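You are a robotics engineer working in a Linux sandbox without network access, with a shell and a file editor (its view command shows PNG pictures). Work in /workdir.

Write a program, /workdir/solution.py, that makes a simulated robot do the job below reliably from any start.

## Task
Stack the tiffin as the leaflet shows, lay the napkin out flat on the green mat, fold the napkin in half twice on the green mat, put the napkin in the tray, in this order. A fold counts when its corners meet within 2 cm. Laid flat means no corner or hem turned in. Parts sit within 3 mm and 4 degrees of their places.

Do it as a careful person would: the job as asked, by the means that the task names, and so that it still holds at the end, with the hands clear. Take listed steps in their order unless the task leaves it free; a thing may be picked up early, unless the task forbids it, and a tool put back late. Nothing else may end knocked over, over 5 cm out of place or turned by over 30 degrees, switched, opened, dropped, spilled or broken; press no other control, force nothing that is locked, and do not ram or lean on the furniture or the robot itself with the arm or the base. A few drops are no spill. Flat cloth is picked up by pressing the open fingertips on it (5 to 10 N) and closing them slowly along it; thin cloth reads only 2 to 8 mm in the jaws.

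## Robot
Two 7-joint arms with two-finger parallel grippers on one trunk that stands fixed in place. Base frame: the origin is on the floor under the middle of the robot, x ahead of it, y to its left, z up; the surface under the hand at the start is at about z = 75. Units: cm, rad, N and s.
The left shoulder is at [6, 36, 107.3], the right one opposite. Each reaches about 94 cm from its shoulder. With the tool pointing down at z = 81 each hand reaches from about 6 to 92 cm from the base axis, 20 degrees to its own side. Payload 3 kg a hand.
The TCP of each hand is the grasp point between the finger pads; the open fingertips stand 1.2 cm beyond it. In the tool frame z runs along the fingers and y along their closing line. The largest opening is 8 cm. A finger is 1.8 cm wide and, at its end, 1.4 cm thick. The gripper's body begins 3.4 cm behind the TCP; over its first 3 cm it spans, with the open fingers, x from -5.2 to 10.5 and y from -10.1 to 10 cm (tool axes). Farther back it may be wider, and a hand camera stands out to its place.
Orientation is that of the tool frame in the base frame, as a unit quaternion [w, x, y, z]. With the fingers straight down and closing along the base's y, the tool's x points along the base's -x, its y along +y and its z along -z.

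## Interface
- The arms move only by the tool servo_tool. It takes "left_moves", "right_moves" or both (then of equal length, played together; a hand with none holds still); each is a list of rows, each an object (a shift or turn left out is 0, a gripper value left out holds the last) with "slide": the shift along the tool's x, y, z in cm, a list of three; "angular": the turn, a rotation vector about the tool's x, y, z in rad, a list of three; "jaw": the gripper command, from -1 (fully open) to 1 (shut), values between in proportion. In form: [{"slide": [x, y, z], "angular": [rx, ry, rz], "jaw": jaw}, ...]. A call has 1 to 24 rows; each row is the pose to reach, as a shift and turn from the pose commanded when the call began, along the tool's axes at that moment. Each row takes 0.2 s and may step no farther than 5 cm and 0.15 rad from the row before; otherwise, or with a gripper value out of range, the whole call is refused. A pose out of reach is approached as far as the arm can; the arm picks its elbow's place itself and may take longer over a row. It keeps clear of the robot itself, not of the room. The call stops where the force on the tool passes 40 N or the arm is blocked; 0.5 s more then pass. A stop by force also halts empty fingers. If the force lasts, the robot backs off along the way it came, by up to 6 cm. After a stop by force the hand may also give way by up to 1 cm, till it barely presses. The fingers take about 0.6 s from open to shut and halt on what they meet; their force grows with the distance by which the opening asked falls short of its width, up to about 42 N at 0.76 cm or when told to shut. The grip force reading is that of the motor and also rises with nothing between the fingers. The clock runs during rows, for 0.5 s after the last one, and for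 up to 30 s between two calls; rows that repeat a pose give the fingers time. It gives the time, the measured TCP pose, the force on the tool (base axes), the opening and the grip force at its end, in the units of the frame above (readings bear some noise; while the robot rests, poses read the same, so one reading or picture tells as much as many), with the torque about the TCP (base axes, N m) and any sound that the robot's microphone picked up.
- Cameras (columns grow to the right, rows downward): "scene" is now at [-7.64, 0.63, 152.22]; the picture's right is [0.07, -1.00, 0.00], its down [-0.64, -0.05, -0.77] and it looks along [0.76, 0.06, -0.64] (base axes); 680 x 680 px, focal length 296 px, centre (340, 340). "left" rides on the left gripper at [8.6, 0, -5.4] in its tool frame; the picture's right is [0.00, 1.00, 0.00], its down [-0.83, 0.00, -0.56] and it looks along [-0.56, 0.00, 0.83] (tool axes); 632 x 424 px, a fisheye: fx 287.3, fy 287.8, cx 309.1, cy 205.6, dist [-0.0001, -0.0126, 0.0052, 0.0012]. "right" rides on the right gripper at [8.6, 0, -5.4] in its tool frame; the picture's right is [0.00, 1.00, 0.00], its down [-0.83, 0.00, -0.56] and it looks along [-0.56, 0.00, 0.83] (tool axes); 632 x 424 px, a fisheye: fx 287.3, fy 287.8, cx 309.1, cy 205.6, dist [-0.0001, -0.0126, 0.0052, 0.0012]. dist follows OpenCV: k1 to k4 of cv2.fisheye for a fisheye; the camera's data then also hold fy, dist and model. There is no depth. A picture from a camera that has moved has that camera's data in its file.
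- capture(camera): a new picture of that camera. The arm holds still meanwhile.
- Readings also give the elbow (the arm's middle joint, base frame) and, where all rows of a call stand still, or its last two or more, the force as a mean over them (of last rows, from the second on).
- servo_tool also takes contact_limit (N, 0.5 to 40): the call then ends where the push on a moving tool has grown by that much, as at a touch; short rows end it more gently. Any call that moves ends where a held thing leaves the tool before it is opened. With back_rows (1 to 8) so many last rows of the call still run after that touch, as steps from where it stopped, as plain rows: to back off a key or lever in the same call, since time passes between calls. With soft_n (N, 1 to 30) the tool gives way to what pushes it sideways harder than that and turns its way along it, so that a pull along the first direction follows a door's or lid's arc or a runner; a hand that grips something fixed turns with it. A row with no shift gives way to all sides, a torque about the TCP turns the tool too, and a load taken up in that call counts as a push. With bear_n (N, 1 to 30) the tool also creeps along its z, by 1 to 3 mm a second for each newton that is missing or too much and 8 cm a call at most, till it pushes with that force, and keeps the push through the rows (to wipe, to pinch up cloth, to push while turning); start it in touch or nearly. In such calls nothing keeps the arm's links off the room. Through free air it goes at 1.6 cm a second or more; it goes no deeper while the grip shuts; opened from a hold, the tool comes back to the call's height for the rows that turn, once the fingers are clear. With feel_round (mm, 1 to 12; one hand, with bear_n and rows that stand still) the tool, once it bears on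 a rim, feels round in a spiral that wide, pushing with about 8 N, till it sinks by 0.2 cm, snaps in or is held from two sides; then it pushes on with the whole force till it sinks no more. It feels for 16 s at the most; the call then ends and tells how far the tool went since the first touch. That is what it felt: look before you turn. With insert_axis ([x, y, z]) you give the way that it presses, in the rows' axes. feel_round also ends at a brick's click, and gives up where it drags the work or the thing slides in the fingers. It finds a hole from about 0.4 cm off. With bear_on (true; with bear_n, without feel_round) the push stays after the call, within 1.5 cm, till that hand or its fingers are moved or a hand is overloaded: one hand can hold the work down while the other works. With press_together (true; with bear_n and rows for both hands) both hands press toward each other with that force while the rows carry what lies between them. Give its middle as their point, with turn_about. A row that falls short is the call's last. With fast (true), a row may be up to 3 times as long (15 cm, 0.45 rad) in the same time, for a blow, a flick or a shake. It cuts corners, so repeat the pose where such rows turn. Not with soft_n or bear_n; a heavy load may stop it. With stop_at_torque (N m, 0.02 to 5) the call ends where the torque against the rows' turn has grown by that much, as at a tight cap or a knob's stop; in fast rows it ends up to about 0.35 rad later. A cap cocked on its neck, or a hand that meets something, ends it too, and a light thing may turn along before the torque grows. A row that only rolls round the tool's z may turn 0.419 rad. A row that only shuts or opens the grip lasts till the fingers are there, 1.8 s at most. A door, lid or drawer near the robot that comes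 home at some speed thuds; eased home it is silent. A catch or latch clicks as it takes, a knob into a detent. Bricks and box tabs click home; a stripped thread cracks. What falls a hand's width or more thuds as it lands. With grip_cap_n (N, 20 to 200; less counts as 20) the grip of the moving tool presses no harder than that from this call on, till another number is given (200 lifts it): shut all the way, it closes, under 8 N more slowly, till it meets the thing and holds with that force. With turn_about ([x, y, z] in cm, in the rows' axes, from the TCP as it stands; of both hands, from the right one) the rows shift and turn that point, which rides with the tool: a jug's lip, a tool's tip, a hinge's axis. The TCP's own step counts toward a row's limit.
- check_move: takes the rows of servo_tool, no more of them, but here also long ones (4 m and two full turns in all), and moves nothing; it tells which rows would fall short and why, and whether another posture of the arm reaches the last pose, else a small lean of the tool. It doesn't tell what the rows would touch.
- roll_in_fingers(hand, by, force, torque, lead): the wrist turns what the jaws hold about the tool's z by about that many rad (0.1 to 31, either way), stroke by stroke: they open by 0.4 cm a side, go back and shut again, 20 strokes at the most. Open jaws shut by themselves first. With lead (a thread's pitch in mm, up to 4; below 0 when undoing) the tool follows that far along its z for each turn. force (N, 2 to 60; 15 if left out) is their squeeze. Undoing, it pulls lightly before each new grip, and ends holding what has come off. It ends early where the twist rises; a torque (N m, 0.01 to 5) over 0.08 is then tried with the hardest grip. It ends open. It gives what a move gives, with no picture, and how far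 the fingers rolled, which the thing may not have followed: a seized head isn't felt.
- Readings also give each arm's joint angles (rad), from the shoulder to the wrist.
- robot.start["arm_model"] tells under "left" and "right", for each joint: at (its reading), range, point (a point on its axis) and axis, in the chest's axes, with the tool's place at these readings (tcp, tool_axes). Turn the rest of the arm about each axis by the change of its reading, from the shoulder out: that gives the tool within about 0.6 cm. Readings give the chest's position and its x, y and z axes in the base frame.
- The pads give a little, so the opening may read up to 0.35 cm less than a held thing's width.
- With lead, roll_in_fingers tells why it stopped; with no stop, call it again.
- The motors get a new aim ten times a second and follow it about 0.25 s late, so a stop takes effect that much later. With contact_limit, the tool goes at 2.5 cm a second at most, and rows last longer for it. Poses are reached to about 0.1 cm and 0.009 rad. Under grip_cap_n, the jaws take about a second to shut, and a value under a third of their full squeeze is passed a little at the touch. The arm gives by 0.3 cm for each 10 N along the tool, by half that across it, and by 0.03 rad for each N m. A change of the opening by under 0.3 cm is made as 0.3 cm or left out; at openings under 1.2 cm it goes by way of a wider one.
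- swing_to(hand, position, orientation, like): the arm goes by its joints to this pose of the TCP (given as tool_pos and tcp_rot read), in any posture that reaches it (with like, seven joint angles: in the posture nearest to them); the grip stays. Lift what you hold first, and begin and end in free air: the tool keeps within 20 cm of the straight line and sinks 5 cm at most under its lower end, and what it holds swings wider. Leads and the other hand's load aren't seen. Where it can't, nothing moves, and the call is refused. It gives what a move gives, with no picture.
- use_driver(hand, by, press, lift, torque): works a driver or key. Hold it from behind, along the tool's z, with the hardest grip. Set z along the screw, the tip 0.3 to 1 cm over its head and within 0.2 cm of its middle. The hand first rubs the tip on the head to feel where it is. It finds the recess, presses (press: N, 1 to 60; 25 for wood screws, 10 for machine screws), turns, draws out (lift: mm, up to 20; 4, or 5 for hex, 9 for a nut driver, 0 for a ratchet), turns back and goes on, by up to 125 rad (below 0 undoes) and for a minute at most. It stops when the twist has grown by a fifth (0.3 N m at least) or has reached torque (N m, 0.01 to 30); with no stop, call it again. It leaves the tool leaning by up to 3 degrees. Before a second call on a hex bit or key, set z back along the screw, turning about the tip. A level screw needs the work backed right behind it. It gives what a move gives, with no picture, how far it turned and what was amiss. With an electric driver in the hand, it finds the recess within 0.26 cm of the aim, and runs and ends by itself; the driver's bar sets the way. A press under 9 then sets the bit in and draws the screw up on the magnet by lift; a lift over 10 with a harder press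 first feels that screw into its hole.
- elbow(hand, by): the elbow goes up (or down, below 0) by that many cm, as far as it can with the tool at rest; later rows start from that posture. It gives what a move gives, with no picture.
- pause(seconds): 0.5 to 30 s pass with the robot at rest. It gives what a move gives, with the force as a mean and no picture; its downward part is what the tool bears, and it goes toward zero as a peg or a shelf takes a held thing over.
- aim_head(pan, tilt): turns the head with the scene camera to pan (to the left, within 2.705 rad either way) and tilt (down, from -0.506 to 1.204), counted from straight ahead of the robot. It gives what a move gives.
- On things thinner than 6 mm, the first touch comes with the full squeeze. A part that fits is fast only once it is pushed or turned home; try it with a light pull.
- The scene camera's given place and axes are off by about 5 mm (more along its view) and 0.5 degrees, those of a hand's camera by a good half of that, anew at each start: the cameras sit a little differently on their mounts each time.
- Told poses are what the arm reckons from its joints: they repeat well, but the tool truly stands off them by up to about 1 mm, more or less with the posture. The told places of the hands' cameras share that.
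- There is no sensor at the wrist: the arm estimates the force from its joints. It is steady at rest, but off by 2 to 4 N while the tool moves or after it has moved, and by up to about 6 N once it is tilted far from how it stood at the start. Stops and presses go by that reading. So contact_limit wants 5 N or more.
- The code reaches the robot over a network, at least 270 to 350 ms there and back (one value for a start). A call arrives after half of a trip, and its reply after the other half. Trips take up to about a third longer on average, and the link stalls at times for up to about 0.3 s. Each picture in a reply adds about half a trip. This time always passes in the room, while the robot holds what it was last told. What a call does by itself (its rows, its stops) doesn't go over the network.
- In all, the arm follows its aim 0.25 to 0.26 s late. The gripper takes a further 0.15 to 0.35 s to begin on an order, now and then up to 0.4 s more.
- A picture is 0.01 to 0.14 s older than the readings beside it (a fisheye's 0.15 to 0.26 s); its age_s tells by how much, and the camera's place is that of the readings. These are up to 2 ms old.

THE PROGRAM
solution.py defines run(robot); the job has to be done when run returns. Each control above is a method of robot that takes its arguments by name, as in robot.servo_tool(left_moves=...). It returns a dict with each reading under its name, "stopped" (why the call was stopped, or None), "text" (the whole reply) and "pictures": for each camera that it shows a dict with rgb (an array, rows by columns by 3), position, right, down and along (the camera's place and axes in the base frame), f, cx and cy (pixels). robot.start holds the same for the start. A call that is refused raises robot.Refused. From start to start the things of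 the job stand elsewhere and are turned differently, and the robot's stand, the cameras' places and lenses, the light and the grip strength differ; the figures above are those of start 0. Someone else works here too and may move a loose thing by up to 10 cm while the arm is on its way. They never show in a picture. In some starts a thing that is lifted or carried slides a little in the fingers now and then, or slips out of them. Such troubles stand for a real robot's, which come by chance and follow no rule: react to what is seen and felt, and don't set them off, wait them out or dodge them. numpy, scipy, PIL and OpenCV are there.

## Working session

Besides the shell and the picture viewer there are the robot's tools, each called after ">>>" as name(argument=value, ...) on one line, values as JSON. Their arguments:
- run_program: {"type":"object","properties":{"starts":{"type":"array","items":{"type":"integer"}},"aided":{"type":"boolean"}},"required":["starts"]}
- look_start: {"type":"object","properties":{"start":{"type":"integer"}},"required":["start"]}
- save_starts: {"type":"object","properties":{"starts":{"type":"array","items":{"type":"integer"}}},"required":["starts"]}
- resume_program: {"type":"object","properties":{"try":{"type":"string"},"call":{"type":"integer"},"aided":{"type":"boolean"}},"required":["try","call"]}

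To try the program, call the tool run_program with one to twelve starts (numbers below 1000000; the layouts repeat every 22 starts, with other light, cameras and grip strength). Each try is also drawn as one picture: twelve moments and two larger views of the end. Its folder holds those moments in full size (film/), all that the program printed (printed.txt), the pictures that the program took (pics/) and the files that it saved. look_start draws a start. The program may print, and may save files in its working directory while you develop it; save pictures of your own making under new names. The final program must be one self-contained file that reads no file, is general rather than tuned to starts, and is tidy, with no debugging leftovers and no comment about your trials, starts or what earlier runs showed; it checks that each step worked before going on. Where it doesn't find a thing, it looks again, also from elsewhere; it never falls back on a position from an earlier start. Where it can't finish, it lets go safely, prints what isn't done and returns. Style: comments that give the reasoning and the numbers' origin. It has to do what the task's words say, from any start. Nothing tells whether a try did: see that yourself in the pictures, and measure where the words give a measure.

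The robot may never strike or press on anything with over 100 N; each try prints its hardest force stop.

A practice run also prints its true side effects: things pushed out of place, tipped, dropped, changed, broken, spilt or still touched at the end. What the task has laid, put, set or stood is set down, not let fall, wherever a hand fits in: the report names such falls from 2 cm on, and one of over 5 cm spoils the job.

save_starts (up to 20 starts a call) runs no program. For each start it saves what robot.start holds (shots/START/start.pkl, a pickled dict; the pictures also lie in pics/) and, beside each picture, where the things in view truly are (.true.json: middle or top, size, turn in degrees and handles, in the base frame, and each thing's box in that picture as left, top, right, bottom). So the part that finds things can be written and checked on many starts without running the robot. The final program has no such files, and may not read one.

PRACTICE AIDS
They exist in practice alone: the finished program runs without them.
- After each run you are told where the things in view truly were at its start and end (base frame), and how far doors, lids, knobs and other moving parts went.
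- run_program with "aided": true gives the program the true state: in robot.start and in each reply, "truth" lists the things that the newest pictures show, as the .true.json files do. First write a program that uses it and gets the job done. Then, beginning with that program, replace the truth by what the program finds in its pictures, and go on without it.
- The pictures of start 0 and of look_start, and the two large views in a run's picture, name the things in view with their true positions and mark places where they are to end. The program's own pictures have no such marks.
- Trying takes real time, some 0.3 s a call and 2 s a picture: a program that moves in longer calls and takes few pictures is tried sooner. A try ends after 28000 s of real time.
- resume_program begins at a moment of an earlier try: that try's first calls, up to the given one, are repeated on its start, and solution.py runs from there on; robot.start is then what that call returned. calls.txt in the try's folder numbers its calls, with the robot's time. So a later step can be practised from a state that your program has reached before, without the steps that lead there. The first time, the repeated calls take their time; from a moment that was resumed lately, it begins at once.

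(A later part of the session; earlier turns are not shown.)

```bash
cd /workdir; cat src/h_napkin.py
```

```text
# ---------------------------------------------------------------- the napkin

class Napkin:
    """Lays the napkin flat, folds it twice and puts it in the tray. What goes wrong is begun anew."""

    def __init__(self, cell):
        self.cell, self.arms, self.fingers = cell, cell.arms, Fingers(cell)
        self.mat = cell.mat[:2]
        self.near_edge = self.mat[0] - cell.mat[3] / 2
        # The napkin's line on the mat: a little towards the arm that has to reach the farthest.
        self.lane = self.mat[1] - np.clip(0.8 + 0.08 * self.mat[1], 0.0, 2.5)
        self.place = None
        self.tray = None

    def finish(self):
        self.find_tray()
        for _ in range(4):
            flat = self.spread()
            strip = self.fold_across(flat)
            quarter = strip and self.fold_along(strip)
            if quarter and self.put_in_tray(quarter):
                return
            self.fingers.put_down()
        raise GiveUp('the napkin does not stay folded')

    # ------------------------------------------------------------ looking

    def nearer(self, xy):
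        return 'left' if xy[1] > 5 else 'right'

    def find_tray(self, hands=HANDS):
        places = ([self.tray[0]] if self.tray else []) + [self.mat + (-9, y) for y in (-33, -45, -22, 33)]
        for place in places:
            hand = self.nearer(place) if len(hands) > 1 else hands[0]
            self.tray = find_tray(self.cell.look(hand, place, 32, back=6), place)
            if self.tray is not None:
                rim = box_points((-10.2, 10.2), (-10.2, 10.2), (TRAY_RIM, TRAY_RIM), (15, 15, 1))
                rim = rim[np.abs(rim[:, :2]).max(1) > 10]
                self.cell.obstacles['tray'] = turned(rim, self.tray[1]) + lifted(self.tray[0], 0.0)
                return
        raise GiveUp('the tray is not to be seen')

    def look(self, z=CLOTH):
        """A sight of the whole napkin: where it was last, else anywhere on the table."""
        places = [self.place] * (self.place is not None) \
            + [self.mat + shift for shift in ((14, -34), (0, 0), (-22, 0), (-12, -36), (10, 34), (-22, 30))]
        for place in places:
            hand = self.nearer(place)
            for turn in (0.0, 0.7, -0.7):
                sight = Sight(self.cell.look(hand, place, 32, turn - 0.7 * azimuth(hand, place), 7), place, z)
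                if not sight.found:
                    break
                if sight.whole and dist(sight.centre, place) < 9:
                    self.place = sight.centre
                    return sight
                place = sight.centre
        raise GiveUp('the napkin is not to be seen')

    # ------------------------------------------------------------ laying it flat

    def spread(self):
        """Works on the napkin till it lies flat on the mat, and gives its square."""
        laid = 0
        for _ in range(14):
            sight = self.look()
            if sight.area < 0.52 * NAPKIN ** 2:     # folded once, it covers one half at most
                laid = 0
                self.open_up(sight)
            else:
                square = Square(sight)
                if laid and square.fit > 0.75 and square.gaps.max() < 5.5 and self.on_mat(square, 1.5):
                    sight, square = self.smooth(sight, square)
                    if self.is_flat(square) and self.on_mat(square, 0.3):
                        return square
                laid += 1
                # What is turned under and doesn't drop out by itself comes on top when the napkin is turned over.
                if not (self.turn_over(sight, square) if laid % 3 == 0 else self.draw_home(sight)):
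                    self.open_up(self.look())
            self.fingers.put_down()
        raise GiveUp('the napkin does not come to lie flat')

    def take_corner(self, sight):
        """Takes the likeliest corner in reach, by its looks and by how far it sticks out. Gives the hand, or None."""
        tips = sorted(sight.tips(), key=lambda tip: -tip.likeness - 0.04 * dist(tip.place, sight.centre))
        for hand, tip in itertools.product(('right', 'left'), tips):
            if self.fingers.stance([hand], tip.out, lambda stance: [
                    by_pad(stance, tip.place - tip.out * 4.5, CLOTH, tip.out, 5.4)], 5.4):
                print('tip', hand, tip)
                return self.fingers.scoop([hand], tip.place, tip.out, 4.5)
        raise GiveUp('the napkin is out of reach')

    def trail(self):
        """Hangs the napkin from the right hand and trails it out from the mat towards that arm's shoulder."""
        arms, y = self.arms, self.mat[1] - 14.0
        end = np.array([max(self.near_edge - 13.0, 6.0 + math.sqrt(max(46.0 ** 2 - (y + 36.0) ** 2, 0.0))), y])
        yaw, way = 0.6, heading(0.6)
        self.place = end + way * 17.0
        here, start = arms.at['right'], within_reach('right', end + way * 34.0, TABLE + 37.0, yaw)
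        return arms.go('right', within_reach('right', here[:2], TABLE + 20.0, here[3]),
                       within_reach('right', here[:2] + 0.2 * (start[:2] - here[:2]), start[2], here[3]),
                       start, start, start, step=3.5) \
            and arms.go('right', within_reach('right', end + way * 31.0, TABLE + 27.0, yaw),
                        pose(end + way * 15.0, TABLE + 12.0, yaw), pose(end, TABLE + 3.8, yaw), step=2.5) \
            and arms.holds('right')

    def take_second(self, hand, fits):
        """Takes the likeliest corner for which `fits(tip, distance)` holds, while the other hand holds a first one."""
        holder = self.arms.at[OTHER[hand]]
        view = self.place + ((0, 8) if hand == 'left' else (-2, -13))
        sight = Sight(self.cell.look(hand, view, 31, -0.5 * azimuth(hand, self.place), 7), self.place)
        tips = sight.tips() if sight.found else []
        print('tips', sight.area, [(dist(t.place, holder[:2]), t.likeness) for t in tips])
        # The next corner along a hem is about 24 from the holder's fingers.
        for tip in sorted(tips, key=lambda tip: 0.05 * abs(dist(tip.place, holder[:2]) - 24.0) - tip.likeness):
            line, distance = unit(tip.place - holder[:2]), dist(tip.place, holder[:2])
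            if distance < 18.5 or not 0.2 < bearing(line * SIDE[hand]) < 2.0 or not fits(tip, distance):
                continue
            out = across(line) * np.sign(across(line) @ (tip.place - sight.centre))
            edge, back = (edge_in_lane(sight.border, tip.place - line * 2.4, way, 0.5) for way in (out, -out))
            span = np.clip(dist(edge, back) - 1.2, 3.0, 4.5)
            upright = paired(hand, edge - out * span, CLOTH, out, span + 0.9)
            away = by_pad(pose((0, 0), 0, upright[3], line * -0.25), edge - out * span, CLOTH, out, span + 0.9)
            for p in (upright, away):
                if apart(p, holder) and reaches(hand, p) and self.cell.clearance(p, span + 0.9) > 0.3:
                    print('second', tip, p, span)
                    # Straight from above, the right hand would meet the left forearm.
                    return self.fingers.gather({hand: p}, span + 0.9, {hand: -out}, line * 7.0 * (hand == 'right'))
        return False

    def open_up(self, sight):
        """Opens a crumpled napkin.

        Trailed by one corner it shows a second, mostly the opposite one. Stretched between these it
        lies down as a triangle, whose apex is a neighbour of both.
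        """
        if self.take_corner(sight) == 'right' and self.trail() and self.take_second('left', lambda tip, distance: True):
            ends = self.lay_by_two(self.mat[0] + 5.5, NAPKIN - 4.5)
            if ends:
                self.release({'right': ends['right']}, 3.0)
                # The left hand holds on, turned and leaning so as to leave room at the apex.
                self.arms.go('left', shifted(self.arms.at['left'], AHEAD * 3.0, MAT + 3.0),
                             pose(ends['left'] + AHEAD * 3.5, MAT + 3.0, 1.1, heading(1.1) * -0.12), step=1.5)
                if self.take_second('right', lambda tip, distance: tip.likeness > 0.4 and tip.out[0] < -0.85 and distance < 27):
                    self.release(self.lay_by_two(self.mat[0] + 7.0, NAPKIN - 4.5), 4.3)

    def lay_by_two(self, x, hang):
        """Stretches what the hands hold and lays it towards the leaflet, till they are at x. Gives {hand: place}."""
        left = np.array([x, self.mat[1] + 10.0])        # the left hand's body then just passes the tiffin
        span = min(self.fingers.hang_up(left - AHEAD * (hang + 5.0), hang + 3.0), 26.0)
        self.place = np.array([x - 9.0, self.mat[1] - 1.5])
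        return self.lay_pair({'left': left, 'right': left - LEFT * span}, hang)

    def lay_pair(self, ends, hang):
        laid = self.fingers.lay(lambda back, height, pitch: {
            hand: paired(hand, end - AHEAD * back, MAT + height, AHEAD, 0.0, 0.33 * pitch) for hand, end in ends.items()}, hang)
        return ends if laid else {}

    def release(self, ends, run):
        if ends:
            self.fingers.sweep(lambda ahead, height, opening: {
                hand: paired(hand, end + AHEAD * ahead, MAT + height, AHEAD, opening, 0.35) for hand, end in ends.items()}, run, 3.5)

    def fit_together(self, poses, opening):
        return apart(*poses.values()) and all(
            self.cell.clearance(p, opening) > 0.3 and stretch(hand, p) < 70.5 for hand, p in poses.items())

    def turn_over(self, sight, square):
        """Takes a near side by both its ends, lets the napkin hang and lays it on the mat, other side up."""
        for k in sorted(range(4), key=lambda k: square.gaps.reshape(4, -1)[k].sum()):
            line = unit(square.corners[k] - square.corners[(k + 1) % 4])
            out, middle = across(line), square.on_side(k, 0.5)
            if not 0.3 < bearing(line) < 2.0:
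                continue
            offsets = sight.border - middle
            band = offsets[offsets @ out > (offsets @ out).max() - 8.0] @ line
            edges = {hand: edge_in_lane(sight.border, middle + line * end, out)
                     for hand, end in (('left', band.max() - 2.5), ('right', band.min() + 2.5))}
            poses = {hand: paired(hand, edge - out * 6.2, CLOTH, out, 7.1) for hand, edge in edges.items()}
            held = 6.2 + np.mean([(middle - edge) @ out for edge in edges.values()])
            print('turn_over', k, edges, held, [self.cell.clearance(p, 7.1) for p in poses.values()])
            if self.fit_together(poses, 7.1):
                if self.fingers.gather(poses, 7.1, {hand: -out for hand in HANDS}):
                    self.release(self.lay_by_two(self.near_edge + 0.3 + NAPKIN - held, NAPKIN - held), 4.7)
                return True
        return False

    def near_corners(self, sight):
        """The sight and {hand: corner} of the near hem, once that is drawn out far enough for two hands.

        The triangle's crease leaves a pleat, which draws the left corner in.
        """
        for last in (False, False, True):
            corners = {hand: sight.border[np.argmax(sight.border @ (-1, SIDE[hand]))] for hand in HANDS}
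            if last or dist(*corners.values()) > 24.0:
                break
            side = unit(sight.border[np.argmax(sight.border @ (1, -1))] - corners['right'])
            shift = corners['right'] + across(side) * (NAPKIN - 1.5) - corners['left']
            spot = corners['left'] + unit(side - across(side)) * 2.4
            print('drag', corners, shift)
            if not any(self.fingers.drag(spot, unit(shift) * min(np.linalg.norm(shift), 10.0) * share) for share in (1.0, 0.75, 0.5)):
                break
            sight = self.look()
        return sight, corners

    def draw_home(self, sight):
        """Pinches the near hem at both ends, lets the napkin hang and lays it on the mat from the far side."""
        span, poses, held = 5.0, {}, {}
        sight, corners = self.near_corners(sight)
        line = unit(corners['left'] - corners['right'])
        out = across(line)
        for hand, corner in corners.items():
            edge = edge_in_lane(sight.border, corner - line * SIDE[hand] * 2.2, out)
            # Astride the mat's edge, the outer pad would hang in the air.
            held[hand] = span + max(1.7, (self.near_edge + 0.8 - edge[0]) * (edge[0] > self.near_edge - 1.7 - span - 1.0))
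            poses[hand] = paired(hand, edge - out * held[hand], CLOTH, out, span)
        print('draw_home', corners, held)
        if not self.fit_together(poses, span):
            return False
        if not self.fingers.gather(poses, span, {hand: -out for hand in HANDS}):
            return True
        hang, left = NAPKIN + 1.2 - min(held.values()), np.array([self.near_edge + 8.0, self.mat[1] + 10.0])
        apart_by = self.fingers.hang_up(left, hang + 4.0, NAPKIN - 4.2)
        ends = {hand: np.array([self.near_edge + 2.0 + held[hand], left[1] - apart_by * (hand == 'right')]) for hand in HANDS}
        self.place = self.mat + (-1.0, -1.5)

        def poses_at(back, height, pitch):
            low = {hand: paired(hand, end + AHEAD * back, MAT + height, -AHEAD, 0.0, 0.3 * pitch) for hand, end in ends.items()}
            return low if height < 6 else {hand: within_reach(hand, p[:2], p[2], p[3]) for hand, p in low.items()}

        # The hem hangs 2.5 below the fingertips. They come down on it last, going back a little, so that it slides outwards.
        if self.fingers.lay(poses_at, hang, 1.2, ((-1.2, 4.4, 1.0), (-0.9, 2.2, 1.0), (0.0, 0.9, 0.0))):
            self.fingers.open_pinch(span + 0.5, {hand: LEFT * SIDE[hand] * 0.12 - AHEAD * 1.35 for hand in HANDS})
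        return True

    def on_mat(self, shape, leeway):
        offsets = turned(lifted(shape.corners - self.mat, 0.0), -self.cell.mat[2])[:, :2]
        return np.all(np.abs(offsets) < self.cell.mat[3:] / 2 + leeway)

    @staticmethod
    def is_flat(square):
        return square.gaps.max() < 1.3 and square.excess < 1.0 and square.fit > 0.88

    def smooth(self, sight, square):
        """Strokes turned-in corners and hems out, as long as that helps. Those turned under it can't get at."""
        for turn in range(4):
            print('square', sight.area, square.fit, square.excess, square.gaps.reshape(4, -1).max(1), square.gaps.sum())
            gaps, done = square.gaps.copy(), []
            if turn == 0:
                # The far corners have been held, and may stand up in a way that doesn't show from above.
                gaps[[28, 42]] = np.maximum(gaps[[28, 42]], 1.1)
            for k in np.argsort(-gaps)[:np.sum(gaps >= 1.1)]:
                foot = square.feet[k]
                if len(done) < 5 and all(dist(foot, other) > 7.0 for other in done) and self.stroke_out(square, k, turn):
                    done.append(foot)
            if not done:
                break
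            before, sight = square.gaps.max(), self.look()
            square = Square(sight)
            if self.is_flat(square) or square.gaps.max() > before - 0.2 and turn > 0:
                break
        print('square', sight.area, square.fit, square.excess, square.gaps.reshape(4, -1).max(1), square.gaps.sum())
        return sight, square

    def stroke_out(self, square, k, turn):
        """Strokes towards the k-th point of the hems, as squarely as there is room for."""
        foot, gap, corner = square.feet[k], square.gaps[k], (k + 2) // 14 % 4
        at_corner = (k + 2) % 14 < 5 and square.gaps[14 * corner] > 0.7 * gap or k % 14 == 0
        if at_corner:
            foot, gap = square.feet[14 * corner], square.gaps[14 * corner]
        out = unit((square.corners[corner] if at_corner else square.on_side(k // 14, 0.5)) - square.centre)
        print('stroke', k, gap, foot, out)
        for way in (heading(bearing(out) + aside) for aside in (0.0, 0.35, -0.35, 0.7, -0.7)):
            if k < 14 and not at_corner and turn % 2 == 0:
                # The near hem has been held: the pleat of that lies 1.6 to 5.6 inside it.
                stroked = self.fingers.stroke(foot - way * 5.6, way, 4.0, min(4.3 + gap, 8.0))
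            else:
                # A flap reaches as far inside the fold as the hem is missing outside it.
                stroked = self.fingers.stroke(foot - out * gap - way * np.clip(8.0 - 2 * gap, 2.4, 7.0), way, 0.0, 8.0, SKIM)
            if stroked:
                return True
        return False

    # ------------------------------------------------------------ folding

    def fold_across(self, flat):
        """Pinches the middle line up at both its ends and lays the hanging halves down together."""
        spots = {'left': flat.on_side(3, 0.5), 'right': flat.on_side(1, 0.5)}
        line = unit(spots['left'] - spots['right'])
        way, span = -across(line), dist(*spots.values()) - 4.6
        poses = {hand: paired(hand, spot - line * SIDE[hand] * 2.3 - way * 3.0, CLOTH, way, 6.0) for hand, spot in spots.items()}
        if not self.fingers.gather(poses, 6.0, {hand: np.zeros(2) for hand in HANDS}):
            return None
        ends = {hand: np.array([self.mat[0] + 9.0, self.lane + SIDE[hand] * span / 2]) for hand in HANDS}
        self.place = np.array([self.mat[0] + 4.5, self.lane])
        if not self.lay_pair(ends, NAPKIN / 2 - 3.0):
            return None
        self.release(ends, 1.0)
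        strip = Quad(self.look(CLOTH + 0.3).border)
        print('strip', strip.corners.ravel(), strip.lengths, strip.gaps, strip.excess)
        return strip if strip.lengths[1::2].max() < 15.0 and strip.lengths[::2].min() > 25.0 else None

    def fold_along(self, strip):
        """Turns one half of the strip over like a page, and irons out the hem that was held."""
        fingers, arms = self.fingers, self.arms
        start, end = strip.on_side(3, 0.5), strip.on_side(1, 0.5)
        way = unit(end - start)
        source, target = start + way * 6.2, end - way * 7.2

        def poses(stance):
            return [by_pad(stance, source, CLOTH, -way, 7.1), by_pad(stance, target + way * 4.0, MAT + 1.8, way, 4.5, 0.35)]

        hand, stance = fingers.stance(HANDS, way, poses, 7.1) or (None, None)
        print('fold_along', hand, stance)
        if hand is None or not fingers.gather({hand: poses(stance)[0]}, 7.1, {hand: way}):
            return None
        path = [by_pad(stance, source + (target - source) * share, MAT + height, way, 0.0, 0.33 * pitch)
                for share, height, pitch in ((0.03, 2, 0), (0.25, 7, 0.2), (0.65, 7, 0.8), (0.92, 3.5, 1), (1, 2, 1))]
        if not (arms.go(hand, *path, step=1.5) and arms.holds(hand)):
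            return None
        fingers.sweep(lambda ahead, height, opening: {
            hand: by_pad(stance, target + way * ahead, MAT + 0.4 + height, way, opening, 0.35)}, 4.0)
        self.place = end - way * 7.0
        for lanes in ((-4.2, 3.2), (-1.0,)):
            self.look(CLOTH + 0.6)
            for aside in lanes:
                print('iron', fingers.stroke(end - way * 8.3 + AHEAD * aside, way, 0.0, 8.0, SKIM, CLOTH + 0.4))
        quarter = Quad(self.look(CLOTH + 0.6).border)
        print('quarter', quarter.corners.ravel(), quarter.lengths, quarter.gaps, quarter.excess)
        return quarter

    def put_in_tray(self, quarter):
        """Carries the folded napkin by its last fold, which holds all four layers."""
        fingers = self.fingers
        self.find_tray()
        middle, turn = self.tray
        edge, out = quarter.on_side(3, 0.5), quarter.out[3]
        hands = sorted(HANDS, key=lambda hand: max(dist(SHOULDER[hand][:2], xy) for xy in (edge, middle)))
        hand = fingers.scoop(hands[:1], edge, out, 4.5, CLOTH + 0.4)
        if hand is None:
            return False
        # Of the tray's four directions, the one in which the arm is the least stretched.
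        plans = []
        for change in nearest_turn(turn - bearing(out), 0, PI / 2) + np.arange(-2, 3) * PI / 2:
            way = heading(bearing(out) + change)

            def poses(stance):
                return [by_pad(stance, middle - way * 8.0, TRAY_FLOOR + 14, way),
                        by_pad(stance, middle + way * 4.0, TRAY_FLOOR + 1.5, way, 3.5, 0.2)]

            stance = leaning(hand, self.arms.at[hand][3] + change, poses, 0.2)
            plans.append((not all(reaches(hand, p) for p in poses(stance)), abs(change), change, stance))
        _, _, change, stance = min(plans, key=lambda plan: plan[:3])
        way = heading(bearing(out) + change)
        end = middle + way * 3.0
        self.place = middle
        if not fingers.lay(lambda back, height, pitch: {
                hand: by_pad(stance, end - way * back, TRAY_FLOOR + 0.4 + height + 1.0 * (pitch == 0), way, 0.0, 0.2 * pitch)}, 9.5, 1.5):
            return False
        fingers.sweep(lambda ahead, height, opening: {
            hand: by_pad(stance, end + way * ahead, TRAY_FLOOR + 0.4 + height, way, opening, 0.2)}, 1.0, 3.5)
        laid = Quad(self.look(TRAY_FLOOR + 0.8).border)
        print('laid', laid.corners.ravel(), laid.lengths, laid.gaps, laid.excess)
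        return True
```

```bash
cd /workdir; cat src/a_core.py src/d_cell.py; cat dev/x6.py dev/x8.py dev/x7.py dev/dbg.py dev/ed.py
```

```text
"""Stack the tiffin, lay the napkin flat on the mat, fold it twice and put it in the tray.

Units are cm, rad and N, in the base frame. A hand's pose is [x, y, z, yaw, tx, ty]: the TCP, the turn
about the vertical (0: closing along y, camera towards the robot) and the lean of the fingers towards
(tx, ty). Yaw is not wrapped, so that a turn always goes the way that the wrist can follow.
"""
import collections
import itertools
import math

import cv2
import numpy as np
from scipy import ndimage, optimize, spatial
from scipy.spatial.transform import Rotation

PI = math.pi
HANDS = ('left', 'right')
OTHER = {'left': 'right', 'right': 'left'}
SIDE = {'left': 1.0, 'right': -1.0}
SHOULDER = {'left': np.array([6.0, 36.0, 107.3]), 'right': np.array([6.0, -36.0, 107.3])}
TABLE = 75.0    # given with the task
MAT = 75.2      # the mat is 2 mm thick
TIP = 1.35      # the TCP stands this high over a surface when the fingertips touch it


class GiveUp(Exception):
    """A step cannot be finished."""


# ---------------------------------------------------------------- geometry

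def unit(v):
    v = np.asarray(v, float)
    return v / (np.linalg.norm(v) + 1e-12)


def heading(angle):
    return np.array([math.cos(angle), math.sin(angle)])


def bearing(v):
    return math.atan2(v[1], v[0])


def across(v):
    """v turned a quarter to the left."""
    return np.array([-v[1], v[0]])


def dist(a, b):
    return float(np.linalg.norm(np.asarray(a, float) - b))


def nearest_turn(angle, to, period=2 * PI):
    return to + (angle - to + period / 2) % period - period / 2


def pose(xy, z, yaw=0.0, lean=(0.0, 0.0)):
    return np.array([xy[0], xy[1], z, yaw, lean[0], lean[1]], float)


def shifted(p, xy=(0.0, 0.0), z=None):
    """The pose moved sideways by xy and, if given, to the height z."""
    return pose(p[:2] + xy, p[2] if z is None else z, p[3], p[4:])


def tool_axes(p):
    turn = Rotation.from_rotvec([p[5], -p[4], 0.0]) * Rotation.from_rotvec([0.0, 0.0, p[3]])
    return turn.as_matrix() * [-1.0, 1.0, -1.0]


def pose_from(position, quaternion, yaw_near):
    axes = Rotation.from_quat([*quaternion[1:], quaternion[0]]).as_matrix()
    lean = unit(axes[:2, 2]) * math.acos(np.clip(-axes[2, 2], -1, 1))
    upright = Rotation.from_rotvec([-lean[1], lean[0], 0.0]).as_matrix() @ axes
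    return pose(position, position[2], nearest_turn(bearing(-upright[:2, 0]), yaw_near), lean)


# ---------------------------------------------------------------- motion

class Arms:
    """Moves the hands through poses in the base frame."""

    def __init__(self, robot):
        self.robot = robot
        self.at = {hand: np.zeros(6) for hand in HANDS}
        self.shut = {hand: False for hand in HANDS}
        self.note(robot.start)

    def note(self, reply):
        self.reply = reply
        for hand in HANDS:
            self.at[hand] = pose_from(reply[hand + '_tool_pos'], reply[hand + '_tcp_rot'], self.at[hand][3])
        return reply

    def width(self, hand):
        return self.reply[hand + '_gripper_width']

    def holds(self, hand):
        """Shut on nothing the jaws read 0; cloth or a tin's wall keeps them 1.5 mm or more apart."""
        return self.shut[hand] and self.width(hand) > 0.05

    def play(self, rows, **options):
        """Plays {hand: [(pose, opening or None), ...]}. False if a call was stopped."""
        lead_in = self.between([self.at[hand] for hand in rows], [path[0][0] for path in rows.values()], 4.6)[:-1]
        rows = {hand: [(poses[i], None) for poses in lead_in] + list(rows[hand]) for i, hand in enumerate(rows)}
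        base = dict(self.at)
        for first in range(0, len(next(iter(rows.values()))), 24):
            moves = {}
            for hand, path in rows.items():
                axes = tool_axes(base[hand])
                moves[hand + '_moves'] = part = []
                for p, opening in path[first:first + 24]:
                    part.append({'slide': (axes.T @ (p[:3] - base[hand][:3])).tolist(),
                                 'angular': Rotation.from_matrix(axes.T @ tool_axes(p)).as_rotvec().tolist()})
                    if opening is not None:
                        part[-1]['jaw'] = float(np.clip(1 - opening / 4, -1, 1))
                        self.shut[hand] = opening == 0
                base[hand] = self.at[hand] = p
            if self.note(self.robot.servo_tool(**moves, **options))['stopped']:
                return False
        return True

    @staticmethod
    def between(start, end, step):
        """The hands' poses on the way from start to end, in steps that a row can take."""
        start, change = np.array(start), np.array(end) - start
        shift = np.linalg.norm(change[:, :3], axis=1).max()
        turn = (np.abs(change[:, 3]) + np.linalg.norm(change[:, 4:], axis=1)).max()
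        count = max(1, math.ceil(shift / step - 1e-6), math.ceil(turn / 0.14 - 1e-6))
        return [start + change * k / count for k in range(1, count + 1)]

    def move(self, ways, step=4.5, opening=None, **options):
        """Takes the hands through {hand: [pose, ...]}, in rows of up to `step` cm. True if they got there.

        The hands pass their n-th poses together. The last row is drawn out, so that the arm has
        settled when the call ends and its reading can stand for the commanded pose.
        """
        points = [np.array([self.at[hand] for hand in ways])]
        for leg in range(max(len(way) for way in ways.values())):
            points += self.between(points[-1], [way[min(leg, len(way) - 1)] for way in ways.values()], step)
        last = points[-1] - points[-2]
        if np.abs(last[:, :3]).max() > 1.0 or np.abs(last[:, 3:]).max() > 0.04:
            points[-1:] = [points[-1] - last * rest for rest in (0.4, 0.1, 0.0)]
        return self.play({hand: [(p[i], opening) for p in points[1:]] for i, hand in enumerate(ways)}, **options) \
            and all(dist(self.at[hand][:3], way[-1][:3]) < 2.0 for hand, way in ways.items())

    def go(self, hand, *way, **options):
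        return self.move({hand: way}, **options)

    def rise(self, hands, z, **options):
        return self.move({hand: [shifted(self.at[hand], z=max(z, self.at[hand][2]))] for hand in hands}, **options)

    def touch(self, hands, z):
        """Lowers the hands to z at most, 1.5 cm a second, till they meet something. True if they did."""
        return not self.move({hand: [shifted(self.at[hand], z=z)] for hand in hands}, step=0.3, contact_limit=5)

    def jaws(self, hands, *openings, **options):
        return self.play({hand: [(self.at[hand], opening) for opening in openings] for hand in hands}, **options)


# ---------------------------------------------------------------- the robot at its table

OVER = 97.0     # a hand at this height clears the stacked tiffin (90.5), even with a tin (4.6) hanging from it


def hand_boxes(opening):
    """Middles and half sizes of boxes round the fingers, knuckles, body, camera and wrist (tool frame)."""
    y = opening / 2
    spans = np.array([((-1.0, 1.0), (-y - 1.5, y + 1.5), (-1.0, 1.2)),
                      ((-1.3, 1.3), (-y - 3.6, y + 3.6), (-3.4, -1.0)),
                      ((-5.2, 5.2), (-10.1, 10.1), (-13.0, -3.4)),
                      ((5.2, 10.5), (-3.5, 3.5), (-10.0, -3.4)),
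                      ((-6.0, 6.0), (-6.0, 6.0), (-30.0, -13.0))])
    return spans.mean(2), np.ptp(spans, axis=2) / 2


def gap_to(points, p, opening):
    """The least distance from the points to a hand in this pose."""
    middles, halves = hand_boxes(opening)
    beyond = np.abs(((points - p[:3]) @ tool_axes(p))[:, None] - middles) - halves
    return np.linalg.norm(np.maximum(beyond, 0.0), axis=-1).min()


def apart(p, q):
    """Whether hands in these poses keep the 3 cm from each other that the robot asks for."""
    points = np.concatenate([middle + half * box_points(*[(-1, 1)] * 3, count=(5, 9, 3)) for middle, half in zip(*hand_boxes(8))])
    return gap_to(q[:3] + points @ tool_axes(q).T, p, 8) > 3.0


def reaches(hand, p):
    """The arm is not quite straight, and its last joint (-3.65 to 2.08 on the left) is off its stops."""
    return stretch(hand, p) < 70.5 and -3.3 < SIDE[hand] * (p[3] - azimuth(hand, p)) < 1.85


class Cell:
    """Takes pictures, knows what stands where, and keeps the hands clear of it."""

    def __init__(self, robot):
        self.arms = Arms(robot)
        self.mounts = {hand: np.zeros(6) for hand in HANDS}
        self.mat = None
        self.obstacles = {}

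    def picture(self, hand):
        data = self.arms.robot.capture(camera=hand)['pictures'][hand]
        return Picture(data, self.arms.at[hand], self.arms.width(hand), self.mounts[hand])

    def clearance(self, p, opening, ignore=()):
        """The least distance from a hand in this pose to the known things, and from its body to the table."""
        points = np.concatenate([points for name, points in self.obstacles.items() if name not in ignore])
        (middles, halves), up = hand_boxes(opening), tool_axes(p)[2]
        return min(gap_to(points, p, opening), p[2] + (middles @ up - halves @ np.abs(up))[2:].min() - TABLE)

    @staticmethod
    def parked(hand):
        return pose((30.0, 64.0 * SIDE[hand]), 104.0)

    def park(self, hand):
        """Takes the hand out to its side, where a wrist that has flipped over is swung back."""
        arms, goal = self.arms, self.parked(hand)
        if dist(arms.at[hand][:3], goal[:3]) > 1:
            self.fly({hand: goal})
        joints = arms.reply[hand + '_joint angles']
        if abs(joints[4]) > 1.5 or joints[5] < 0 or dist(arms.at[hand][:3], goal[:3]) > 2:
            print('SWING', hand, joints)
            arms.at[hand] = goal
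            arms.note(arms.robot.swing_to(hand=hand, position=goal[:3].tolist(), orientation=[0, 0, 1, 0],
                                          like=[azimuth(hand, goal), 0, 0, 2.2, 0, 1.0, azimuth(hand, goal)]))

    def fly(self, goals, **options):
        """Takes the hands up, across and down to {hand: pose}."""
        arms = self.arms
        if 'opening' in options and min(arms.at[hand][2] for hand in goals) < TABLE + 8:
            arms.rise(goals, TABLE + 9)     # the fingers move only clear of things
        return arms.move({hand: [shifted(p, z=max(p[2], OVER)) for p in (arms.at[hand], goal)] + [goal]
                          for hand, goal in goals.items()}, **options)

    def travel(self, hand, goal, **options):
        """Takes one hand to the goal. The other gets out of the way first, unless it holds something."""
        if not self.arms.holds(OTHER[hand]):
            self.park(OTHER[hand])
        return self.fly({hand: goal}, **options)

    def look(self, hand, target, height=30.0, turn=0.0, back=9.0):
        self.travel(hand, view_pose(hand, np.asarray(target, float), height, turn, back), opening=8)
        return self.picture(hand)

    def survey(self):
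        """Finds the mat and, by its edges seen from several sides, how the hands' cameras are mounted."""
        for hand, y in (('left', 8), ('right', -25), ('left', 40), ('right', 0)):
            mat = rough_mat(self.look(hand, (64, y), 38, back=14))
            if mat is None:
                continue
            views = {hand: self.mat_views(hand, mat) for hand in (hand, OTHER[hand])}
            self.mat, self.mounts, quality = calibrate(views, mat)
            if quality > 0.7:
                break
        else:
            raise GiveUp('the green mat is not to be seen')
        # The leaflet stands right behind the mat, is up to 4 cm wider on a side and leans back 0.6 cm a cm.
        leaflet = box_points((0, 0), (-23, 23), (0, 27), count=(1, 24, 14))
        leaflet[:, 0] = self.mat[3] / 2 + 0.4 + 0.6 * leaflet[:, 2]
        self.obstacles['leaflet'] = turned(leaflet, self.mat[2]) + lifted(self.mat[:2], TABLE)

    def mat_views(self, hand, mat):
        """Two views from above and two from close by: only near and far together tell a shift from a turn."""
        pictures = [self.look(hand, mat[:2], turn=turn) for turn in (-SIDE[hand], SIDE[hand])]
        near_edge = mat[:2] - heading(mat[2]) * (mat[3] / 2 - 1)
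        for turn in (0.8, -0.8):
            low = pose(near_edge, MAT + 5, mat[2] + turn)
            if len(pictures) == 2:
                self.travel(hand, low)
            else:
                self.arms.go(hand, low)
            pictures.append(self.picture(hand))
        return pictures
print = log
VARIANT = 0
NPIC = [0]
def picture(self, hand):
    r = self.arms.robot.capture(camera=hand); NPIC[0] += 1
    t = truth(r, 'napkin')
    if t and self.mat is not None:
        c = np.array(t['own_corners'])
        log('  pic%d' % NPIC[0], hand[0], 't%d' % self.arms.reply['time_s'], ' '.join('%.1f,%.1f,%.1f' % (p[0], p[1], p[2] - 75.2) for p in c), 'open', t['lies_open'], 'top %.1f' % (t['top_z'] - 75.2), 'sides', np.round(np.linalg.norm(c - np.roll(c, -1, 0), axis=1), 1), 'max %.1f' % np.linalg.norm(c[:, None] - c, axis=-1).max())
    return Picture(r['pictures'][hand], self.arms.at[hand], self.arms.width(hand), self.mounts[hand])
Cell.picture = picture
def traced(cls, name):
    f = getattr(cls, name)
    def g(self, *a, **k):
        if cls is Napkin: log('>', name)
        r = f(self, *a, **k)
        if cls is not Napkin: log('   .', name, r, [round(self.arms.width(h), 2) for h in HANDS])
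        return r
    setattr(cls, name, g)
for n in ('open_up', 'turn_over', 'draw_home', 'fold_across', 'fold_along', 'put_in_tray'): traced(Napkin, n)
for n in ('gather', 'lay'): traced(Fingers, n)
def fake_tiffin(cell):
    t = Tiffin(cell); t.axis = cell.mat[:2] + (-8.5, 24.5); t.bail = 0.0; t.count = 4; t.note_obstacles()
def main(robot):
    cell = Cell(robot)
    cell.survey()
    log('mat', cell.mat)
    fake_tiffin(cell)
    n = Napkin(cell)
    n.find_tray()
    flat = n.spread()
    strip = n.fold_across(flat)
    quarter = strip and n.fold_along(strip)
    quarter and n.put_in_tray(quarter)
LIMIT = 345
PEEK = [False]
def peeking(cls, name):
    f = getattr(cls, name)
    def g(self, *a, **k):
        r = f(self, *a, **k)
        if PEEK[0] or name in ('open_pinch',):
            log('   after', name)
            self.cell.picture(min(HANDS, key=lambda h: self.arms.at[h][2] + 0.1 * abs(self.arms.at[h][1])))
        return r
    setattr(cls, name, g)
for n in ('gather', 'sweep', 'stroke'): peeking(Fingers, n)
_look = Napkin.look
def look(self, *a, **k):
    s = _look(self, *a, **k)
    if self.arms.reply['time_s'] > LIMIT and not PEEK[0]: raise GiveUp('time')
    return s
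Napkin.look = look
_ou = Napkin.open_up
def open_up(self, sight):
    if self.arms.reply['time_s'] > LIMIT - 130: raise GiveUp('time')
    return _ou(self, sight)
Napkin.open_up = open_up
def main(robot):
    cell = Cell(robot)
    cell.survey()
    log('mat', cell.mat, 'mounts', [list(np.round(cell.mounts[h], 4)) for h in HANDS].__repr__().replace('np.float64', ''))
    fake_tiffin(cell)
    n = Napkin(cell)
    n.find_tray()
    flat = n.spread()
    log('FLAT', cell.arms.reply['time_s'])
    PEEK[0] = True
    strip = n.fold_across(flat)
    quarter = strip and n.fold_along(strip)
    quarter and n.put_in_tray(quarter)
import os, re
LIMIT = 215
SHAKE = False
_look = Napkin.look
def look(self, *a, **k):
    s = _look(self, *a, **k)
    if self.arms.reply['time_s'] > LIMIT: raise GiveUp('time')
    return s
Napkin.look = look
_ou = Napkin.open_up
def open_up(self, sight):
    if self.arms.reply['time_s'] > LIMIT - 10: raise GiveUp('time')
    return _ou(self, sight)
Napkin.open_up = open_up
def quick(robot):
    """the cell from the truth, without the survey"""
    global START, SHAKE
    m = re.search(r'start(\d+)', os.getcwd()); START = int(m[1]) if m else 0
    SHAKE = START % 2 == 1
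    cell = Cell(robot)
    dy = {1: -10, 19: 20, **{k: 10 for k in (6, 7, 9, 11, 12, 16, 18, 20)}}.get(START % 22, 0)
    cell.mat = np.array([66.55, 2.5 + dy, 0.0, 32.4, 34.8])
    leaflet = box_points((0, 0), (-23, 23), (0, 27), count=(1, 24, 14))
    leaflet[:, 0] = cell.mat[3] / 2 + 0.4 + 0.6 * leaflet[:, 2]
    cell.obstacles['leaflet'] = leaflet + lifted(cell.mat[:2], TABLE)
    fake_tiffin(cell)
    n = Napkin(cell)
    return cell, n
def main(robot):
    cell, n = quick(robot)
    n.find_tray()
    n.spread()
    log('FLAT', cell.arms.reply['time_s'])


# ======== dev only
np.set_printoptions(suppress=True, linewidth=200)
def _r(x):
    if isinstance(x, (np.ndarray, np.floating, float)): return np.round(x, 2)
    if isinstance(x, dict): return {k: _r(v) for k, v in x.items()}
    if isinstance(x, (tuple, list)): return '(' + ' '.join(str(_r(v)) for v in x) + ')'
    return x
def run(robot):
    import traceback
    try:
        main(robot)
    except GiveUp as e:
        log('GIVEUP', e)
    except Exception:
        log('CRASH', traceback.format_exc()[-900:])
def log(*a):
    with open('log.txt', 'a') as f:
        f.write(' '.join(str(_r(x)) for x in a).replace('array', '') + '\n')

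_note = Arms.note
def note(self, r):
    extra = [l for l in r['text'].split('\n') if not l.startswith(('left_', 'right_', 'time_s', 'chest', 'head', 'taken', 'left joints', 'right joints', 'truth', 'stops so far'))]
    if extra and r.get('stopped') is not None and 'changed by as much' not in r['stopped'] or (extra and not r.get('stopped') and hasattr(self, 'reply')):
        log('   !!', r.get('time_s'), str(extra)[:300])
    return _note(self, r)
Arms.note = note

def truth(r, name, key='centre'):
    for t in r.get('truth', []):
        if t['name'] == name and key in t:
            return t

def nap(a, cam, tag=''):
    r = a.robot.capture(camera=cam)
    t = truth(r, 'napkin')
    if t:
        c = np.array(t['own_corners'])
        log('   NAP', tag, t['own_corners'], 'open', t['lies_open'], 'top', t['top_z'], 'sides', np.round(np.linalg.norm(c - np.roll(c, -1, 0), axis=1), 1))
        return c
    log('   NAP', tag, 'not seen')

def say(a, tag, hands=HANDS):
    r = a.reply
    for h in hands:
        log(tag, h, 't', r['time_s'], a.at[h], 'F', r[h + '_wrist_force'], 'w', r[h + '_gripper_width'], 'q7', r[h + '_joint angles'][6], (r['stopped'] or '')[:20])
def sub(f, a, b):
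    f = '/workdir/' + f
    s = open(f).read(); assert s.count(a) == 1, (f, a, s.count(a)); open(f, 'w').write(s.replace(a, b))
def block(f, start, end, text):
    f = '/workdir/' + f
    s = open(f).read(); a = s.index(start); b = s.index(end, a + 1) if end else len(s)
    open(f, 'w').write(s[:a] + text + s[b:])
G, H, F, D = 'src/g_cloth.py', 'src/h_napkin.py', 'src/f_sight.py', 'src/d_cell.py'
```

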